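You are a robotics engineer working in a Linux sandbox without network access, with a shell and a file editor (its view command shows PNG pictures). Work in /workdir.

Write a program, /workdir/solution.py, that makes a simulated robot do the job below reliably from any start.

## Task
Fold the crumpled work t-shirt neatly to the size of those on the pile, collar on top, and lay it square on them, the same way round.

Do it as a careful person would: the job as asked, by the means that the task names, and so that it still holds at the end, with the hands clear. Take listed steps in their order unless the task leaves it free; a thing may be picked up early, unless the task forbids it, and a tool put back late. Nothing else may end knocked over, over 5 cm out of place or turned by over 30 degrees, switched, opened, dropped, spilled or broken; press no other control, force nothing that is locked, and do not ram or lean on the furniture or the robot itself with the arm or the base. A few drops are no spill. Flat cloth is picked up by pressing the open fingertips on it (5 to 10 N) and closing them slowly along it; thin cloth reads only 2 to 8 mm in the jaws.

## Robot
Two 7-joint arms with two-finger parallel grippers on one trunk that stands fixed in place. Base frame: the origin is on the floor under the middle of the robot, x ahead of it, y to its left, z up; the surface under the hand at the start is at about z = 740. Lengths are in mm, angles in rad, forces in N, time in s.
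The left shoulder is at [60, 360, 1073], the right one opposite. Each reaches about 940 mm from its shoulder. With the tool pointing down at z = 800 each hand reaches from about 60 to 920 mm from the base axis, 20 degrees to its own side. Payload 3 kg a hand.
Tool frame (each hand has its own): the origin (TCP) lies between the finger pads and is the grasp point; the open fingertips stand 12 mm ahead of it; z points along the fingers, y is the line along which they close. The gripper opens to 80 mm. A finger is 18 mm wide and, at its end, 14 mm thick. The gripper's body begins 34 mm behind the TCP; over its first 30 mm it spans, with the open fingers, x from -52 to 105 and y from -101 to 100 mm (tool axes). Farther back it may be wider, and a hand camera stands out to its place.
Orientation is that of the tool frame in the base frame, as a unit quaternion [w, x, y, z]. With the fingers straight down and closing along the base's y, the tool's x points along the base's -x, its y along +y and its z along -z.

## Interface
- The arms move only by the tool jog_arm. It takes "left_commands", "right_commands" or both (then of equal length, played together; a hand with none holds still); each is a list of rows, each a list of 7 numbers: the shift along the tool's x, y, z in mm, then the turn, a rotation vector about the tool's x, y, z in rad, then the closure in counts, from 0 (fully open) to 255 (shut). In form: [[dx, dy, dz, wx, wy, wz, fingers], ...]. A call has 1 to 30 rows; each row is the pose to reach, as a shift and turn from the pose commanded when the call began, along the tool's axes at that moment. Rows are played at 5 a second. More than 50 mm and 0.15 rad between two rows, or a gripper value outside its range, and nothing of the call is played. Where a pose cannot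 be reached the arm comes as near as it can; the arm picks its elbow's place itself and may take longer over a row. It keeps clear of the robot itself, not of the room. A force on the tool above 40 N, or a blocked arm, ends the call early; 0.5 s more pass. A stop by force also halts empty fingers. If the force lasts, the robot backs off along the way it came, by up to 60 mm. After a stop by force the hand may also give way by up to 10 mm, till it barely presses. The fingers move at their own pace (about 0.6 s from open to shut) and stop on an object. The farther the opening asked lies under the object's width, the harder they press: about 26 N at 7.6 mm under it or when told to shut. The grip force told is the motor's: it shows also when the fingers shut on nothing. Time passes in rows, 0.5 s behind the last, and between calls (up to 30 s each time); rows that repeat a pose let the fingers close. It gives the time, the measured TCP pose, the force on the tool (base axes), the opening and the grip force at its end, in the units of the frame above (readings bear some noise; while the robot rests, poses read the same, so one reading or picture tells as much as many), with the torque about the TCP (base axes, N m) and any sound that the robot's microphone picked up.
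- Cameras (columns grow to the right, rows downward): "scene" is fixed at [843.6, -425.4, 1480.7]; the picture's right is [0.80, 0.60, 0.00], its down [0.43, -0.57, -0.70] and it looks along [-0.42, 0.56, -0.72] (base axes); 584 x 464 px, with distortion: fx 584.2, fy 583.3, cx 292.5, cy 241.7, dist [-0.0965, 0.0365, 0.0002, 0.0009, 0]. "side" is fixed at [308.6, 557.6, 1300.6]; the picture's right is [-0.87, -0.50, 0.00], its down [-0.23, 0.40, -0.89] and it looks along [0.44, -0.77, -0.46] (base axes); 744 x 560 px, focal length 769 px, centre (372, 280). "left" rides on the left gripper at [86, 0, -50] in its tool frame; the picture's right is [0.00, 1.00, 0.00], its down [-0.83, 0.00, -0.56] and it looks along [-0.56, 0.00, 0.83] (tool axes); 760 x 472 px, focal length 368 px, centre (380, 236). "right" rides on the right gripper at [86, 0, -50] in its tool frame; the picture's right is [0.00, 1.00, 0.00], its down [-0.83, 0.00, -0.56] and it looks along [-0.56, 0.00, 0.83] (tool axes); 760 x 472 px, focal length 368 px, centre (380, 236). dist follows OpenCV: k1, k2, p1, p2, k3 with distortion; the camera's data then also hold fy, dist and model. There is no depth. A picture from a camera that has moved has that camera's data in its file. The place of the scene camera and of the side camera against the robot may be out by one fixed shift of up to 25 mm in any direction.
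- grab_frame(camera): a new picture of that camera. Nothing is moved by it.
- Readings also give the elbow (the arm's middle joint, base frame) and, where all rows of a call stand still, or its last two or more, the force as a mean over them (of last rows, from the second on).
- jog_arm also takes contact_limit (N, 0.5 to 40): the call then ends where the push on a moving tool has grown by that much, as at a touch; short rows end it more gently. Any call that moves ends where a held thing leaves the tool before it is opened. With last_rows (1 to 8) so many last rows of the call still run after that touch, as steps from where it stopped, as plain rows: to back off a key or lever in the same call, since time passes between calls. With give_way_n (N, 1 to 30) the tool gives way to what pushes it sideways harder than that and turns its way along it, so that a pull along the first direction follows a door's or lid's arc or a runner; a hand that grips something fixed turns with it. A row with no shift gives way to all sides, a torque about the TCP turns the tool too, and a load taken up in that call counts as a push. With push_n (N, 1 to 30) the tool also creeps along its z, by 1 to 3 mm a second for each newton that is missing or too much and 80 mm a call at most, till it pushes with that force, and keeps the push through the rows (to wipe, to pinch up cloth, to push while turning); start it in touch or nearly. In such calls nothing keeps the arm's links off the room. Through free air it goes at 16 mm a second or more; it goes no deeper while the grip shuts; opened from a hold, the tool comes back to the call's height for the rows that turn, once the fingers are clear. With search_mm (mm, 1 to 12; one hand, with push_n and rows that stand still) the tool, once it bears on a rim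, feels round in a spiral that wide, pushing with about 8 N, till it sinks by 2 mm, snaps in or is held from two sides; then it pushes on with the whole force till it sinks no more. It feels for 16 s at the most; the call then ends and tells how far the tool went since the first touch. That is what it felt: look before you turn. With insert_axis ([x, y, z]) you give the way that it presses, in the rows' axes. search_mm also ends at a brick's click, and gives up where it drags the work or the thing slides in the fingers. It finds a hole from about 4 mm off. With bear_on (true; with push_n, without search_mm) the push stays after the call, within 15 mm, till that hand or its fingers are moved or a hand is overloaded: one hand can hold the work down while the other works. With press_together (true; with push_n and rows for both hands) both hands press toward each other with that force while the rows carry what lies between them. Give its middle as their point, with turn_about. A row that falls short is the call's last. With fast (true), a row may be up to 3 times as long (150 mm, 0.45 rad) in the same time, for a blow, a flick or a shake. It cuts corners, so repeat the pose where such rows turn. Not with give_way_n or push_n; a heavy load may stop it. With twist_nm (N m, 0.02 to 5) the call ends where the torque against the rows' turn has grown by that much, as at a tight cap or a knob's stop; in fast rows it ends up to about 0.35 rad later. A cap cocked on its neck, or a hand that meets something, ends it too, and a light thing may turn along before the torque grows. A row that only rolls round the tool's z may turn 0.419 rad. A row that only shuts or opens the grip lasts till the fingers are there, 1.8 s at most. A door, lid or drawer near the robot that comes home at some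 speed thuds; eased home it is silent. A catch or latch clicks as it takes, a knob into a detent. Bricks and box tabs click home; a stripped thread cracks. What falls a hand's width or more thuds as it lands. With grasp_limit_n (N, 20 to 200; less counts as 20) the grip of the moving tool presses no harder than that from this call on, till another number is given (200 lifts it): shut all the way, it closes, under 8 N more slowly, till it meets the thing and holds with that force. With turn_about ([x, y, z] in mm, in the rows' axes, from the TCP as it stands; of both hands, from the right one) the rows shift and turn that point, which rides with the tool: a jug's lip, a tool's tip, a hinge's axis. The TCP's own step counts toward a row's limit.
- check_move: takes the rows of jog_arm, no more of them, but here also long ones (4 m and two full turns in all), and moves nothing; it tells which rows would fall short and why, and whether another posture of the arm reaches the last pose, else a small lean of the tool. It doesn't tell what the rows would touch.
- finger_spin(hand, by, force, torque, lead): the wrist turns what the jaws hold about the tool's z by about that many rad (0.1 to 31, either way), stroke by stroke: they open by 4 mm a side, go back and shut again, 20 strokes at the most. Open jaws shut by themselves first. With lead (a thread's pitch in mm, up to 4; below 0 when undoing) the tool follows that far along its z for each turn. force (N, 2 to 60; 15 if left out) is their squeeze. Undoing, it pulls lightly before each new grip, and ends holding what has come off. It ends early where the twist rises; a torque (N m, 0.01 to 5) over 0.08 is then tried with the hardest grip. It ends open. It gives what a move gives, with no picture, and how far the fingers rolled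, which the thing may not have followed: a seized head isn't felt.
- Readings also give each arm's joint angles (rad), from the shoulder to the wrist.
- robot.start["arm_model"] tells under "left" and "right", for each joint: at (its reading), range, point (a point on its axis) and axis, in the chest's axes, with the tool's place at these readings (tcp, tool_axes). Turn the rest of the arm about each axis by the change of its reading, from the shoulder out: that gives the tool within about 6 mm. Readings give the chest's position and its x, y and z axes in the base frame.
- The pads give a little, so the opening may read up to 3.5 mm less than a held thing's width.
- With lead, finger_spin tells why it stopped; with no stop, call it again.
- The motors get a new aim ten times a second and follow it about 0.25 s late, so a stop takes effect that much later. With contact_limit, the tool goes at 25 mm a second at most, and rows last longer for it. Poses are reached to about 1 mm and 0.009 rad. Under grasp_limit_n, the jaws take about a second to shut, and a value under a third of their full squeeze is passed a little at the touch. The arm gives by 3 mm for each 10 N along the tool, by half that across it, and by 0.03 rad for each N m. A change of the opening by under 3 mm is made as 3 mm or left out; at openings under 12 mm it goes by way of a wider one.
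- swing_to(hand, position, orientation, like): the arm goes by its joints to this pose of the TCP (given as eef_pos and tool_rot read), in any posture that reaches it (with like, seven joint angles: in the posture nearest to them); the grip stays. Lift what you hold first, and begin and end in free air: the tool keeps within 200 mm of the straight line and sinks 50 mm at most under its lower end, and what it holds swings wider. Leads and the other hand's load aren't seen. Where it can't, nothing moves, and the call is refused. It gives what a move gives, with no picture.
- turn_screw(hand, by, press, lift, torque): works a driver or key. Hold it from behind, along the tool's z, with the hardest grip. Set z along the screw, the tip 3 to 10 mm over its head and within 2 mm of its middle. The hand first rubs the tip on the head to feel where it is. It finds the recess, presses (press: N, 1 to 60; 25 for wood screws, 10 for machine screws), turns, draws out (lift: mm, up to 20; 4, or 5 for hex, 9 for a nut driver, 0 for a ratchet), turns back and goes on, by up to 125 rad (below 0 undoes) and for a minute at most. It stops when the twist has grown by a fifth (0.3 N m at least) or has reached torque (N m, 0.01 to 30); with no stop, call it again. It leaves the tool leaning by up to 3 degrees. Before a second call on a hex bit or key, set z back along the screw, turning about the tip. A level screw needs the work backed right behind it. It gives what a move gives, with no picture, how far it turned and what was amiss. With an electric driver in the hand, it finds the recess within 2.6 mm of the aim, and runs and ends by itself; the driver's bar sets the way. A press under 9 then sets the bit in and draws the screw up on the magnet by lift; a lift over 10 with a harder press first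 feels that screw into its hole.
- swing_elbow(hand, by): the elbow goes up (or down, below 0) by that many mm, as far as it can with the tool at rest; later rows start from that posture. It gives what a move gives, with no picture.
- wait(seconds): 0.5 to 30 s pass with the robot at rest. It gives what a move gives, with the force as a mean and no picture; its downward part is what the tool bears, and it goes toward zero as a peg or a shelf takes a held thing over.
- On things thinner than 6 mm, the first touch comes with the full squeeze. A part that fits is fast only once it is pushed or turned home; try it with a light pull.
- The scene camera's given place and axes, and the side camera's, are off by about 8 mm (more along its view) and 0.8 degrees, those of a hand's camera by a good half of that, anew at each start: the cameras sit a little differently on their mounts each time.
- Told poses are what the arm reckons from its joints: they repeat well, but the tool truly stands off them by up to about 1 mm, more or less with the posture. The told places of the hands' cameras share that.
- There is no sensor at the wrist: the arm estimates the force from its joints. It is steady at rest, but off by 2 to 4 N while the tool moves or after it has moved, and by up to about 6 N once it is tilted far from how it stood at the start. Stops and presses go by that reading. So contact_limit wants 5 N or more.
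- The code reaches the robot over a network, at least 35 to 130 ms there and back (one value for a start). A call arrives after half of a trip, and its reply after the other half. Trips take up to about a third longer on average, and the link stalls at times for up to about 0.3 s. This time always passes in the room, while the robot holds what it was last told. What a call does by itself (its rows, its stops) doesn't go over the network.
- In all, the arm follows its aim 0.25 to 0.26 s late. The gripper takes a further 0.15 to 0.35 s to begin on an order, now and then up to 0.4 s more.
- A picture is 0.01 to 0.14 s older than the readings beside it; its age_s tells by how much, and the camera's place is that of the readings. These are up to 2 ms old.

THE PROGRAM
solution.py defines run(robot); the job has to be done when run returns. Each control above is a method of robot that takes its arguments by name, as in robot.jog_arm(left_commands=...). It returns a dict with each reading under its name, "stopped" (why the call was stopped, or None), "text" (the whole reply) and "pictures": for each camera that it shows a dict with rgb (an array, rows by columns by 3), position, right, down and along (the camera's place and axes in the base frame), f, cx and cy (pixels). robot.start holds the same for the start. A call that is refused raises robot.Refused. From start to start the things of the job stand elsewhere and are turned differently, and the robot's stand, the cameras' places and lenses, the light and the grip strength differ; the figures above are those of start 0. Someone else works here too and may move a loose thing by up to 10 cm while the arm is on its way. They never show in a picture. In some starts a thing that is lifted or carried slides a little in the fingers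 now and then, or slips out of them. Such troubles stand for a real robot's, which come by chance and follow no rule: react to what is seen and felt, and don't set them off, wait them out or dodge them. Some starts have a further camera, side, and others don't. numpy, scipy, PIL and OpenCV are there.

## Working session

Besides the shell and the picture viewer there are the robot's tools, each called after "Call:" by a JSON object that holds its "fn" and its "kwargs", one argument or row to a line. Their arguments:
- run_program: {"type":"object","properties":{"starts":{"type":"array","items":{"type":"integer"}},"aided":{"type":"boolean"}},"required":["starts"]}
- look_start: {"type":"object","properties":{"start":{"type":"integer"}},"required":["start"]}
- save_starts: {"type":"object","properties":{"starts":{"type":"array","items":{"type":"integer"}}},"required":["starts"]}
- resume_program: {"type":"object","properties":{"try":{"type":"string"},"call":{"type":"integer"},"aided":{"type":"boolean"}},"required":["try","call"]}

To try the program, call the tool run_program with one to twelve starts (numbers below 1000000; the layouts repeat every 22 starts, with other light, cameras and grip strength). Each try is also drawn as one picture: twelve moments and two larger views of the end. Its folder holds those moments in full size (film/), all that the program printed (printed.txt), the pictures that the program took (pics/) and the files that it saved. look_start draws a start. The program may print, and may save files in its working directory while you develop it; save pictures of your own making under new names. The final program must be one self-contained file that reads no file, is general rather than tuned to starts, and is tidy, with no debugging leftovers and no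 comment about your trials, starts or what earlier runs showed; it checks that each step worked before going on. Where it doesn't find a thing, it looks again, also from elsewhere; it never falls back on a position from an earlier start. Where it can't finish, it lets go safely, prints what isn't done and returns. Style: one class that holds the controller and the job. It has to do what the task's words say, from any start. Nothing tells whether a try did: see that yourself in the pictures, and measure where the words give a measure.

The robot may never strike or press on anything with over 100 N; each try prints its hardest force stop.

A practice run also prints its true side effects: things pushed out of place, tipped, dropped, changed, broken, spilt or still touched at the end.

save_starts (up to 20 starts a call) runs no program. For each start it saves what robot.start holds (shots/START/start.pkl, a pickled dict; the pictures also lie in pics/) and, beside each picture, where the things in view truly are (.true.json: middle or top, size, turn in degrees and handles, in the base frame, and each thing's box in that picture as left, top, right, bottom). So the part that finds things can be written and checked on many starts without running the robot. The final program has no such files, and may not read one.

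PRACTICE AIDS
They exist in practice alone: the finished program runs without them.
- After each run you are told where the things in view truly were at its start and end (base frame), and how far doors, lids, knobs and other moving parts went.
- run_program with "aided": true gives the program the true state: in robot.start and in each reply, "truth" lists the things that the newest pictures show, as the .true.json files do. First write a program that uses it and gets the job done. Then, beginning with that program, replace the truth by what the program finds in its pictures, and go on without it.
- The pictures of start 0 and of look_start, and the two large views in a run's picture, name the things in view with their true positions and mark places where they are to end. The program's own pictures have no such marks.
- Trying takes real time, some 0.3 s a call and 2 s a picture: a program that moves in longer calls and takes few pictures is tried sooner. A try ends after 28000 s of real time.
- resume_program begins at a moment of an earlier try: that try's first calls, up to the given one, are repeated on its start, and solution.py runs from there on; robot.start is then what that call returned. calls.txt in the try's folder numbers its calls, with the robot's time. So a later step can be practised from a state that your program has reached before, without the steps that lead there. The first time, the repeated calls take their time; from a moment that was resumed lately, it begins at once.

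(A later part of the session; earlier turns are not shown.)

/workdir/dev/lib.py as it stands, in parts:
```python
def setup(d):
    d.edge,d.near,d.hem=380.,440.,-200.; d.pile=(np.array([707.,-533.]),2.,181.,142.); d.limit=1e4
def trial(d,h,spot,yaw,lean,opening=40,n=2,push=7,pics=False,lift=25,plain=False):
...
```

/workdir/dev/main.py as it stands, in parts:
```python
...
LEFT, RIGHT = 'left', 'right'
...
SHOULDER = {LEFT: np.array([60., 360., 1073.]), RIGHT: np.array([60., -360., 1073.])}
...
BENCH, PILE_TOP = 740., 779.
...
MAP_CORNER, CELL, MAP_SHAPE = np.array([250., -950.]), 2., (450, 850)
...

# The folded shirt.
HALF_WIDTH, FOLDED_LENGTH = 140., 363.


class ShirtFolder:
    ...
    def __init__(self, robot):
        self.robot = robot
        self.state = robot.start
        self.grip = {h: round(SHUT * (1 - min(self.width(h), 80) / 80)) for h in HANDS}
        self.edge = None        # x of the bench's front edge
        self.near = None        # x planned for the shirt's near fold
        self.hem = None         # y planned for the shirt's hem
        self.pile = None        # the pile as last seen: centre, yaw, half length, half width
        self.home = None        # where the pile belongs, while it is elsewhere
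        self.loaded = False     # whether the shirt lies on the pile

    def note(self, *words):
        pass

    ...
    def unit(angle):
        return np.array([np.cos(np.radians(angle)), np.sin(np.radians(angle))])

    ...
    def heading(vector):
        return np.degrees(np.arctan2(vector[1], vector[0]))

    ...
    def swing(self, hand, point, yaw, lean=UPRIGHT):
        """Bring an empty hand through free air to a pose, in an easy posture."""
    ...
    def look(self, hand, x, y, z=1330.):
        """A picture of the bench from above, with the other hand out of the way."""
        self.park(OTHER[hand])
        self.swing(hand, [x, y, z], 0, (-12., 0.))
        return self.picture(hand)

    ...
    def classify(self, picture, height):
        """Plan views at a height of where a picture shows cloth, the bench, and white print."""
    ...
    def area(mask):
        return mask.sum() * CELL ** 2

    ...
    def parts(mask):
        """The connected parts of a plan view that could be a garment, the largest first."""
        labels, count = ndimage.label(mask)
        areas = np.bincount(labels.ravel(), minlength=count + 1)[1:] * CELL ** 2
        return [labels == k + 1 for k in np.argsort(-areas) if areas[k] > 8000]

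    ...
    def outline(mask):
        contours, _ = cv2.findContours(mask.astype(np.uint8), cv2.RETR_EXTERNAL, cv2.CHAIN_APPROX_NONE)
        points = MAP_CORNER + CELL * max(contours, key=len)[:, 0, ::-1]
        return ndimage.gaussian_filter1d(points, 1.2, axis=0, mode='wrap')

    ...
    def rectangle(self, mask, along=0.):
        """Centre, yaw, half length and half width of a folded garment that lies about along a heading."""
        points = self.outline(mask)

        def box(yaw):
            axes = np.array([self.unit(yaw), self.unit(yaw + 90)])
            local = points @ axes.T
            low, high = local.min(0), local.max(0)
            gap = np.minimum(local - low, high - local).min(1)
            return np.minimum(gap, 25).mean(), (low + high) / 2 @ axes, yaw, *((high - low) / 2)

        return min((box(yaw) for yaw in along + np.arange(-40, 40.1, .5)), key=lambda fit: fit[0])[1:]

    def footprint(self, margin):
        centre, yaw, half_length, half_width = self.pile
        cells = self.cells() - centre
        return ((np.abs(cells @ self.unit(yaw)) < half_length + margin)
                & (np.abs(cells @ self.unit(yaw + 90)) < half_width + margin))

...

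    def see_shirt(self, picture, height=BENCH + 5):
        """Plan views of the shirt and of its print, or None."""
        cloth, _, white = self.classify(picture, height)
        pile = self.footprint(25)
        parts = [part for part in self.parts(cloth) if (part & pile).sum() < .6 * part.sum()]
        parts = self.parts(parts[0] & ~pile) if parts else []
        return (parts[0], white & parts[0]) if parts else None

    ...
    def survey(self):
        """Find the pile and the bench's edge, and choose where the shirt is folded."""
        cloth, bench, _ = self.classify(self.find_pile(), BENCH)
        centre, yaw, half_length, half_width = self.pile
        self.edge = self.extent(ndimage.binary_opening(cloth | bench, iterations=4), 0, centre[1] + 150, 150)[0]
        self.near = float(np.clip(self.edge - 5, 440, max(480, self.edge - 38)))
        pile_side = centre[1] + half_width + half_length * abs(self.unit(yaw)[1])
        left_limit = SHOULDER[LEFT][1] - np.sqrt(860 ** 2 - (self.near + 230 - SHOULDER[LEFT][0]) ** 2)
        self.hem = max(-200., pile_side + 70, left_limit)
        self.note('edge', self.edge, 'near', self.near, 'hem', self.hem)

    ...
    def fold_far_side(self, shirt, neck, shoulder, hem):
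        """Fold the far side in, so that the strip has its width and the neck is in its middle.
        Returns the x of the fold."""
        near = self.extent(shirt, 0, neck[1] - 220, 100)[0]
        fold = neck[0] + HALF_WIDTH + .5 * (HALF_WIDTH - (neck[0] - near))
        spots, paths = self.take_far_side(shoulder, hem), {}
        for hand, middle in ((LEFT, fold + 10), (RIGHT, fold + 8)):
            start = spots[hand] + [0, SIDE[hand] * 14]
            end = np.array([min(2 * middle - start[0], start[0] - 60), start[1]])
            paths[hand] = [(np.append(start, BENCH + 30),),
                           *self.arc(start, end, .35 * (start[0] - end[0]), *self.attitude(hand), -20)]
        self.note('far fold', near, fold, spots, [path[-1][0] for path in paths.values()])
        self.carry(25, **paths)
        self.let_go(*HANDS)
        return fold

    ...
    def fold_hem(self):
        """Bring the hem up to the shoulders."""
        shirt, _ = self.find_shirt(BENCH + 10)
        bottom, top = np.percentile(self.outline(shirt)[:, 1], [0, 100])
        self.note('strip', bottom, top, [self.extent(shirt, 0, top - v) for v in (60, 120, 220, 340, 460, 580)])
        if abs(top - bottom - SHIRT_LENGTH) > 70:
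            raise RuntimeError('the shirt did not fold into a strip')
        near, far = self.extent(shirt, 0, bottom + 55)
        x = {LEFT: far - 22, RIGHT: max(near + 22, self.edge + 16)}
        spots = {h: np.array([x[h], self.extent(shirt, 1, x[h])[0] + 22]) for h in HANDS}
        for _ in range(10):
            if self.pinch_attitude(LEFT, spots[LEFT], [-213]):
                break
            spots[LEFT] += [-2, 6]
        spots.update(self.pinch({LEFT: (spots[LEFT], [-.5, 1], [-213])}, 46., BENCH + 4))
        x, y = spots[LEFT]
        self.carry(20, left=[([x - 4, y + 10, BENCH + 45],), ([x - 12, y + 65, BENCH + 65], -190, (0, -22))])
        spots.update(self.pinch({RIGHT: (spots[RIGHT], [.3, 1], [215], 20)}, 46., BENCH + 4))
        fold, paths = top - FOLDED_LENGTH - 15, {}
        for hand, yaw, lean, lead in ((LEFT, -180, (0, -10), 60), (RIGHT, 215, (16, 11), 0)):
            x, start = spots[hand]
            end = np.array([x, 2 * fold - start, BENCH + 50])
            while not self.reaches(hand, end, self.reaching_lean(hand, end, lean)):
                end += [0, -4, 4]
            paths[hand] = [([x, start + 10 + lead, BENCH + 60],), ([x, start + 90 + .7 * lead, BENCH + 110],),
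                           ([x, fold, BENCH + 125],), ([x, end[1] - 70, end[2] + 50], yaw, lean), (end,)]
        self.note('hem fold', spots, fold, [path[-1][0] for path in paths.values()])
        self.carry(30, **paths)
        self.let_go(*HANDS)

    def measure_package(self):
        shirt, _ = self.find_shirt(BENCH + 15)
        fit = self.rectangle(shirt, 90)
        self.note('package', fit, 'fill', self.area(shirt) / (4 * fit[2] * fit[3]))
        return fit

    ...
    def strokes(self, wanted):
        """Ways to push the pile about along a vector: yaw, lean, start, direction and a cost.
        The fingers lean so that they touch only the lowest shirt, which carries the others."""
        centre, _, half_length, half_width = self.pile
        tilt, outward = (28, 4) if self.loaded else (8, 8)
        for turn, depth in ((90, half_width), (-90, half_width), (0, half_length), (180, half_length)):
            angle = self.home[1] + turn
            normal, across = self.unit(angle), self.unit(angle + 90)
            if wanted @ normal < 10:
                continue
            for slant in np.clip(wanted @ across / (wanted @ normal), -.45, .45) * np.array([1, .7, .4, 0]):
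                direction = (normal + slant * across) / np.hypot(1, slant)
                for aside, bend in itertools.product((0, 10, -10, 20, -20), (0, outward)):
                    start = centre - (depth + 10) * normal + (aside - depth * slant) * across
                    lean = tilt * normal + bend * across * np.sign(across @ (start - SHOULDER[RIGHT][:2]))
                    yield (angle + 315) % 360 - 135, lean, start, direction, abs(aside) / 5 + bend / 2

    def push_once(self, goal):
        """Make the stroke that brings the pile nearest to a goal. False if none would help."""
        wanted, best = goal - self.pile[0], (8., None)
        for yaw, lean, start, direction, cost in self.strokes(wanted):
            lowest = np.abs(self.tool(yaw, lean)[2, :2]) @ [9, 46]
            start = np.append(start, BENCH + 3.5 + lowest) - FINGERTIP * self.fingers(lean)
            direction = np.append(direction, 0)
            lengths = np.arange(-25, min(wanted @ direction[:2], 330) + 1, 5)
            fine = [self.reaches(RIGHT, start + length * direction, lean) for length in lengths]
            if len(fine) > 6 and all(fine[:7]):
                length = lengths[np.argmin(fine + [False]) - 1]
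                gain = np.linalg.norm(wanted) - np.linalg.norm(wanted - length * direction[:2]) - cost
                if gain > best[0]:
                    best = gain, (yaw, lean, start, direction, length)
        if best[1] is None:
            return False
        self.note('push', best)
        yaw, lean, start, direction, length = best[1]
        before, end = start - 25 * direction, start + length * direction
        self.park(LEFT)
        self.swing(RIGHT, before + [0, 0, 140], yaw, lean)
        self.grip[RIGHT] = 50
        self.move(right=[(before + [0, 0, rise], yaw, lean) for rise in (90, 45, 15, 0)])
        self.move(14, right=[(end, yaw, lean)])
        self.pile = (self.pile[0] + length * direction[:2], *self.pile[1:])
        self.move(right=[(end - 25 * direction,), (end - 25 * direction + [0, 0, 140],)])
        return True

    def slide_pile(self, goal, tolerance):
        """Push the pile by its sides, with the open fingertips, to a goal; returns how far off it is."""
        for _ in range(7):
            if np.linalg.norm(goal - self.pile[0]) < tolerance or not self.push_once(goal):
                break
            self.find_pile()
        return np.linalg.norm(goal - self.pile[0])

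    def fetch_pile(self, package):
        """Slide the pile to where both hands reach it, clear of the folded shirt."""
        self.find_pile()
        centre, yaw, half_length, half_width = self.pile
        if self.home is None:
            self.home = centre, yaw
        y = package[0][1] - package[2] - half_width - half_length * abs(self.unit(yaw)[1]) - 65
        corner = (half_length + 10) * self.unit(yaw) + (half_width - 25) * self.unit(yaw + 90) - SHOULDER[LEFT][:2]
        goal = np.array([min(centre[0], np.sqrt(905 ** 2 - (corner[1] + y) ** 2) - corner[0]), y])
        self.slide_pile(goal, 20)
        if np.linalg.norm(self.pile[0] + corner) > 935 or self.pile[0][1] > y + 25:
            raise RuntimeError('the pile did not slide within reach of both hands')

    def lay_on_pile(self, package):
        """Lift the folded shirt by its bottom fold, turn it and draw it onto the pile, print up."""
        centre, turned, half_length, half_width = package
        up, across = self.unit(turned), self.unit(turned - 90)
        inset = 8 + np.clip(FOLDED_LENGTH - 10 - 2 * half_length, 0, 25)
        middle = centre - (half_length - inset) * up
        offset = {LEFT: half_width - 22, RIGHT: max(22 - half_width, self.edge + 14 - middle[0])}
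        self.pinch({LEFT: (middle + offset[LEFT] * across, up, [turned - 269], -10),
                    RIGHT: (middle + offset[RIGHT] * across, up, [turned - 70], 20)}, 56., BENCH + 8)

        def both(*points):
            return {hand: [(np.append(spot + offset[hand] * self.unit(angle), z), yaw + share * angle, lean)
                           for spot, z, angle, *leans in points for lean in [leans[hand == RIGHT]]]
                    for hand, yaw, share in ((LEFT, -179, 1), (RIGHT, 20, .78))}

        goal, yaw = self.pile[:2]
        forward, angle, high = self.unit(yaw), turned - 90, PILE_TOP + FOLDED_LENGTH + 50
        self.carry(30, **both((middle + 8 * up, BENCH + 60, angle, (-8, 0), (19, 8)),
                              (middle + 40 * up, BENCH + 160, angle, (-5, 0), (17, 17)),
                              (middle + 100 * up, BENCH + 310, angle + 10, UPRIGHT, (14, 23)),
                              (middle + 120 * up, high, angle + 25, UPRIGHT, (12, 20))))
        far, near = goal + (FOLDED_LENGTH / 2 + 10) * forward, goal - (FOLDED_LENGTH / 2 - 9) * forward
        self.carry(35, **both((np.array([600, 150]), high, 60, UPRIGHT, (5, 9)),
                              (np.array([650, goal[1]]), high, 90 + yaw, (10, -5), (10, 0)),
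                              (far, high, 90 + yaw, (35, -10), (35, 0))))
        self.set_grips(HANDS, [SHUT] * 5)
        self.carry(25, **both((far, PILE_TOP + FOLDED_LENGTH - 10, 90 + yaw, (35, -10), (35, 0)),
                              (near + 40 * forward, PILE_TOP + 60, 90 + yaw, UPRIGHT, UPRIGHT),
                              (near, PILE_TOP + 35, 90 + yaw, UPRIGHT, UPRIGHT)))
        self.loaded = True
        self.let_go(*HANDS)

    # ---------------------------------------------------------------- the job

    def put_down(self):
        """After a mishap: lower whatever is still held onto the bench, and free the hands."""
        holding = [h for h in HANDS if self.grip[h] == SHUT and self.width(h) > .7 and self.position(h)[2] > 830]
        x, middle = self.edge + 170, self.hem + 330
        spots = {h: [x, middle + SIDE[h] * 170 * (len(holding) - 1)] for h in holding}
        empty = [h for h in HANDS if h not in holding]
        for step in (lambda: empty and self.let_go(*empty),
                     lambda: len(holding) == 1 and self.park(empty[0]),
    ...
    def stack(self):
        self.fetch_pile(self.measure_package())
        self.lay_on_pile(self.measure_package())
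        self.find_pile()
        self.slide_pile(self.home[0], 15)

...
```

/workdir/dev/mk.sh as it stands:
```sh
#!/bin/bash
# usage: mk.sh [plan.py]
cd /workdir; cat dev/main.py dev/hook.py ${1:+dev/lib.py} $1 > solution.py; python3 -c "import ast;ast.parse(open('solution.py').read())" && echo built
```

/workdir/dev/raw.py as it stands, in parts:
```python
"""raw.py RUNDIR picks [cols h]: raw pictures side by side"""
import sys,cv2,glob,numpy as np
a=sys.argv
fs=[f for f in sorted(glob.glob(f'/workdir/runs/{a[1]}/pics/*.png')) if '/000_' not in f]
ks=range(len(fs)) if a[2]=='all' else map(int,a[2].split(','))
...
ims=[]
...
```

```bash
cd /workdir && python3 - <<'EOF'
s=open('dev/main.py').read()
def cut(a,b,new):
    global s
    i=s.index(a); j=s.index(b,i); s=s[:i]+new+s[j:]
def rep(a,b,n=1):
    global s
    assert s.count(a)>=1,a
    s=s.replace(a,b)
rep('''# The folded shirt.
HALF_WIDTH, FOLDED_LENGTH = 140., 363.
''','''# A shirt on the pile: its size, and its middle as seen from the middle of its print.
PILE_LENGTH, PILE_WIDTH, PRINT_TO_MIDDLE = 372., 286., np.array([13., 2.])

# The folds are made a little tighter than that, since they relax when the shirt is lifted.
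HALF_WIDTH, FOLDED_LENGTH = PILE_WIDTH / 2 - 5, PILE_LENGTH - 10
''')
rep("        self.pile = None        # the pile as last seen: centre, yaw, half length, half width\n","        self.pile = None        # the pile's middle and yaw, as last seen\n")
rep("        self.loaded = False     # whether the shirt lies on the pile\n","        self.loaded = False     # whether the shirt lies on the pile\n        self.mark = PRINT_TO_MIDDLE, 0.     # the pile's middle and yaw from the print on top of it\n")
cut('    def footprint(self','    def see_shirt(self','''    def axes(self, yaw):
        return np.array([self.unit(yaw), self.unit(yaw + 90)])

    def footprint(self, margin):
        local = np.abs((self.cells() - self.pile[0]) @ self.axes(self.pile[1]).T)
        return (local < np.array([PILE_LENGTH, PILE_WIDTH]) / 2 + margin).all(2)

    def see_print(self, picture):
        """The middle and the yaw of the print on top of the pile, if the picture shows it."""
        cloth, _, white = self.classify(picture, PILE_TOP + 22 * self.loaded)
        found = []
        for part in self.parts(cloth):
            centre, _, length, width = self.rectangle(part)
            cells = self.cells()[white & part]
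            cells = cells[np.linalg.norm(cells - centre, axis=1) < 150]
            if (-80 < length - PILE_LENGTH < 90 and -60 < width - PILE_WIDTH < 90
                    and self.area(part) > .75 * length * width and len(cells) * CELL ** 2 > 1500):
                narrow = np.linalg.eigh(np.cov(cells.T))[1][:, 0]
                found.append((cells.mean(0), (self.heading(narrow) + 90) % 180 - 90))
        return min(found, key=lambda pose: pose[0][1]) if found else None

    def find_print(self):
        """Look for the pile where it was last seen, then along the bench. Returns the picture and
        the middle and the yaw of the print on top."""
        places = [(560., -450.), (540., -150.), (600., -650.)]
        if self.pile is not None:
            places.insert(0, (np.clip(self.pile[0][0] - 90, 500, 700), min(self.pile[0][1], -50)))
        for x, y in places:
            picture = self.look(RIGHT, x, y, 1270.)
            pose = self.see_print(picture)
            if pose is not None:
                return picture, *pose
        raise RuntimeError('the pile was not found')

    def find_pile(self):
        picture, middle, yaw = self.find_print()
        self.pile = middle + self.mark[0] @ self.axes(yaw), yaw + self.mark[1]
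        self.note('pile', self.pile)
        return picture

''')
rep('''        centre, yaw, half_length, half_width = self.pile
        self.edge''','''        centre, yaw = self.pile
        self.edge''')
rep("pile_side = centre[1] + half_width + half_length * abs(self.unit(yaw)[1])","pile_side = centre[1] + (PILE_WIDTH + PILE_LENGTH * abs(self.unit(yaw)[1])) / 2")
rep('''"""Centre, yaw, half length and half width of a folded garment that lies about along a heading."""''','''"""Centre, yaw, length and width of a folded garment that lies about along a heading."""''')
rep('''            axes = np.array([self.unit(yaw), self.unit(yaw + 90)])
''','''            axes = self.axes(yaw)
''')
rep("yaw, *((high - low) / 2)","yaw, *(high - low)")
rep("self.area(shirt) / (4 * fit[2] * fit[3])","self.area(shirt) / (fit[2] * fit[3])")
rep("top - FOLDED_LENGTH - 15, {}","top - FOLDED_LENGTH - 17, {}")
rep("((LEFT, fold + 10), (RIGHT, fold + 8))","((LEFT, fold + 12), (RIGHT, fold - 2))")
rep('''        centre, _, half_length, half_width = self.pile
        tilt, outward = (28, 4) if self.loaded else (8, 8)
        for turn, depth in ((90, half_width), (-90, half_width), (0, half_length), (180, half_length)):
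''','''        tilt, outward = (26, 4) if self.loaded else (8, 8)
        for turn in (90, -90, 0, 180):
            depth = (PILE_WIDTH if turn % 180 else PILE_LENGTH) / 2
''')
rep("start = centre - (depth + 10) * normal","start = self.pile[0] - (depth + 9) * normal")
rep("min(wanted @ direction[:2], 330)","min(wanted @ direction[:2], 450)")
rep("self.pile = (self.pile[0] + length * direction[:2], *self.pile[1:])","self.pile = self.pile[0] + length * direction[:2], self.pile[1]")
cut('    def fetch_pile(self','    def lay_on_pile(self','''    def fetch_pile(self, package):
        """Slide the pile to where both hands reach it, clear of the folded shirt."""
        self.find_pile()
        centre, yaw = self.pile
        if self.home is None:
            self.home = self.pile
        clear = package[0][1] - (package[2] + PILE_WIDTH + PILE_LENGTH * abs(self.unit(yaw)[1])) / 2 - 50
        y = min(-130., clear)
        corner = [PILE_LENGTH / 2 + 5, PILE_WIDTH / 2 - 25] @ self.axes(yaw) - SHOULDER[LEFT][:2]
        self.slide_pile(np.array([min(centre[0], np.sqrt(900 ** 2 - (corner[1] + y) ** 2) - corner[0]), y]), 18)
        if np.linalg.norm(self.pile[0] + corner) > 935 or self.pile[0][1] > clear + 25:
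            raise RuntimeError('the pile did not slide within reach of both hands')

''')
rep('''        centre, turned, half_length, half_width = package
''','''        centre, turned, length, width = package
''')
rep('''        inset = 8 + np.clip(FOLDED_LENGTH - 10 - 2 * half_length, 0, 25)
        middle = centre - (half_length - inset) * up
        offset = {LEFT: half_width - 22, RIGHT: max(22 - half_width, self.edge + 14 - middle[0])}
''','''        middle = centre - (length / 2 - 15 - np.clip(FOLDED_LENGTH - 5 - length, 0, 15)) * up
        offset = {LEFT: width / 2 - 22, RIGHT: max(22 - width / 2, self.edge + 14 - middle[0])}
''')
rep('''        goal, yaw = self.pile[:2]
''','''        goal, yaw = self.pile
''')
rep('''        far, near = goal + (FOLDED_LENGTH / 2 + 10) * forward, goal - (FOLDED_LENGTH / 2 - 9) * forward
''','''        goal = goal + 5 * self.unit(yaw + 90)
        far, near = goal + (PILE_LENGTH / 2 + 5) * forward, goal - (PILE_LENGTH / 2 - 16) * forward
''')
rep('''        self.find_pile()
        self.slide_pile(self.home[0], 15)
''','''        self.check_stack()
        self.slide_pile(self.home[0], 15)
''')
rep('''    # ---------------------------------------------------------------- the job
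''','''    def check_stack(self):
        """How the shirt lies on the pile. From now on its print tells where the pile is."""
        picture, middle, yaw = self.find_print()
        self.mark = self.axes(yaw) @ (self.pile[0] - middle), self.pile[1] - yaw
        cloth = self.classify(picture, PILE_TOP + 12)[0]
        part = max(self.parts(cloth), key=lambda part: (part & self.footprint(0)).sum())
        local = (self.outline(part) - self.pile[0]) @ self.axes(self.pile[1]).T
        half = np.array([PILE_LENGTH, PILE_WIDTH]) / 2
        self.note('stack', self.mark, 'over', -local.min(0) - half, local.max(0) - half)

    # ---------------------------------------------------------------- the job
''')
open('dev/main.py','w').write(s)
EOF
cat > dev/p5.py <<'EOF'
def setup(d):
    d.edge,d.near,d.hem=380.,440.,-200.; d.pile=(np.array([716.,-530.]),3.); d.limit=1e4
def plan(d):
    setup(d)
    d.stack()
    d.swing(RIGHT,[716,-200,960],-90,(0,-25)); d.picture(RIGHT)
EOF
sed -i 's/d.pile=(np.array(\[707.,-533.\]),2.,181.,142.)/d.pile=(np.array([716.,-530.]),3.)/' dev/lib.py
dev/mk.sh dev/p5.py
```

```text
built
```

Call:
{"fn": "resume_program", "kwargs": {
  "try": "056_start18",
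  "call": 124,
  "aided": true
}}

```text
start 18: the program ran to its end; ended at 373 s after 38 calls; force stops 1, the hardest at 40 N; side effects: work pile was pushed out of place; picture: runs/061_start18/film.png
truly, at the start (base frame, mm): blue work t-shirt middle [530.0, -9.0, 752.0], its own corners (two of the hem, then the upper outer ends) [[483.0, -266.0, 741.0], [630.0, -139.0, 742.0], [595.0, 147.0, 744.0], [510.0, -218.0, 741.0]], the middle of its top edge [632.0, 127.0, 742.0], 33% lying open; folded work t-shirt middle [716.0, -528.0, 769.0], turned -87.0 degrees
truly, at the end (base frame, mm): blue work t-shirt middle [674.0, -285.0, 794.0], its own corners (two of the hem, then the upper outer ends) [[787.0, -167.0, 783.0], [790.0, -352.0, 800.0], [769.0, -352.0, 808.0], [733.0, -261.0, 788.0]], the middle of its top edge [856.0, -243.0, 781.0], 30% lying open; folded work t-shirt middle [717.0, -242.0, 749.0], turned -83.0 degrees; folded work t-shirt middle [713.0, -260.0, 769.0], turned -82.0 degrees
EXC 373 RuntimeError('a move was stopped: stopped in row 13 (right hand): the force on the tool passed its limit at 40 N (the readings are from after the stop
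```

```bash
cd /workdir && cut -c1-260 runs/061_start18/log.txt | tail -70; python3 dev/raw.py 061_start18 -4,-3,-2,-1 2 500
```

```text
280   T 1 [[627 428 765] [512 372 795] [529 344 745] [545 302 748]] neck [582 456 742] open 0.28 top 800 box [[708 131 746] [687 460 748] [439 448 752] [424 143 765]]
280 package [[577 298] 90 344 286] fill 0.92
286   T 2 [[627 428 765] [512 372 795] [529 344 745] [545 302 748]] neck [582 456 742] open 0.28 top 800 box [[708 131 746] [687 460 748] [439 448 752] [424 143 765]]
286 pile [[714 -534] 3.56]
286 push [400 [-86 [-0.5 7.98] [719 -687 757] [-0.03 1 0] 400]]
290   . push_once l:[400 540 1150] F[0, 1, -1] w34.3 r:[720 -712 758] F[0, -1, 0] w64.8 
298   . push_once l:[400 540 1150] F[-1, 1, -1] w34.3 r:[706 -302 758] F[0, -2, -2] w64.8 
298   . push_once l:[400 540 1150] F[-1, 0, -2] w34.3 r:[707 -288 756] F[-1, -4, -1] w64.8 
301   . push_once l:[400 540 1150] F[0, 1, -1] w34.3 r:[708 -310 896] F[1, -2, -1] w64.8 
303   T 3 [[627 428 765] [512 372 795] [529 344 745] [545 302 748]] neck [582 456 742] open 0.28 top 800 box [[708 131 746] [687 460 748] [439 448 752] [424 143 765]]
303 pile [[686 -141] 7.16]
303 push [14.58 [184 [7.98 0.5] [495 -236 757] [0.88 0.47 0] 15]]
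310   . push_once l:[400 540 1150] F[1, 0, 0] w34.3 r:[473 -248 758] F[-1, -1, 0] w64.8 
312   . push_once l:[400 540 1150] F[1, 0, 0] w34.3 r:[507 -230 757] F[-2, -1, -2] w64.8 
314   . push_once l:[400 540 1150] F[-1, 0, 1] w34.3 r:[485 -241 897] F[-1, 0, -2] w64.8 
320   T 4 [[627 428 765] [512 372 795] [529 344 745] [545 302 748]] neck [582 456 742] open 0.28 top 800 box [[708 131 746] [687 460 748] [439 448 752] [424 143 765]]
320 pile [[700 -135] 6.67]
326   T 5 [[627 428 765] [512 372 795] [529 344 745] [545 302 748]] neck [582 456 742] open 0.28 top 800 box [[708 131 746] [687 460 748] [439 448 752] [424 143 765]]
326 package [[577 298] 90 344 286] fill 0.92
336   . pinch l:[700 153 766] F[0, 0, 1] w56.4 r:[453 153 766] F[1, -1, -1] w55.7 
337   . pinch l:[699 154 758] F[3, -1, 6] w56.4 r:[456 154 761] F[-2, -3, 4] w55.7 
341   . pinch l:[699 154 758] F[-1, 1, 8] w7.7 r:[456 156 761] F[-1, 0, 6] w7.4 
345   . lay_on_pile l:[685 327 1187] F[-1, -1, -2] w7.2 r:[468 222 1186] F[0, -2, -2] w7.0 
350   . lay_on_pile l:[876 12.2 1190] F[3, -3, 1] w7.0 r:[903 -228 1192] F[-2, -2, -2] w6.7 
352   . lay_on_pile l:[876 12.2 1190] F[2, -4, 0] w7.0 r:[903 -228 1192] F[-1, -2, -2] w6.7 
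357   . lay_on_pile l:[519 -31 814] F[3, -1, 3] w7.2 r:[546 -272 815] F[2, 0, 1] w7.2 
358   . let_go l:[518 -31 813] F[2, 0, 1] w34.1 r:[545 -273 814] F[1, -1, -1] w34.1 
360   . let_go l:[518 -30 902] F[0, 2, -1] w34.1 r:[545 -273 903] F[0, 0, -2] w34.1 
365   T 6 [[779 -34 783] [776 -218 801] [754 -217 808] [722 -126 788]] neck [846 -111 781] open 0.3 top 820 box [[830 -276 775] [836 -14 797] [495 -22 808] [522 -300 810]]
365 stack [[19.76 21] -0.97] over [18.12 32] [-21 6.2]
365 push [391 [94 [5.61 -26] [683 21 761] [0.04 -1 0] 395]]
370   . push_once l:[400 540 1150] F[0, -1, 1] w34.1 r:[682 46 761] F[-1, 3, 1] w64.1 
373   . push_once l:[400 539 1150] F[0, -1, 0] w34.1 r:[688 -104 767] F[-1, 2, 0] w64.1 stopped in row 13 (right hand): the force on the tool passed its limit at 40 N (the readings are from after the stop); the commanded pose is now the measured one
Traceback (most recent call last):
  File "solution.py", line 867, in run
    try: plan(d); print('ok',round(d.state['clock']),round(time.time()-d.t0))
         ~~~~^^^
  File "solution.py", line 901, in plan
    d.stack()
    ~~~~~~~^^
  File "solution.py", line 816, in stack
    self.slide_pile(self.home[0], 15)
    ~~~~~~~~~~~~~~~^^^^^^^^^^^^^^^^^^
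  File "solution.py", line 724, in slide_pile
    if np.linalg.norm(goal - self.pile[0]) < tolerance or not self.push_once(goal):
                                                              ~~~~~~~~~~~~~~^^^^^^
  File "solution.py", line 716, in push_once
    self.move(14, right=[(end, yaw, lean)])
    ~~~~~~~~~^^^^^^^^^^^^^^^^^^^^^^^^^^^^^^
  File "solution.py", line 179, in move
    self.jog(**commands)
    ~~~~~~~~^^^^^^^^^^^^
  File "solution.py", line 853, in jog
    try: super().jog(**k)
         ~~~~~~~~~~~^^^^^
  File "solution.py", line 138, in jog
    raise RuntimeError(f"a move was stopped: {self.state['stopped']}")
RuntimeError: a move was stopped: stopped in row 13 (right hand): the force on the tool passed its limit at 40 N (the readings are from after the stop); the commanded pose is now the measured one
```

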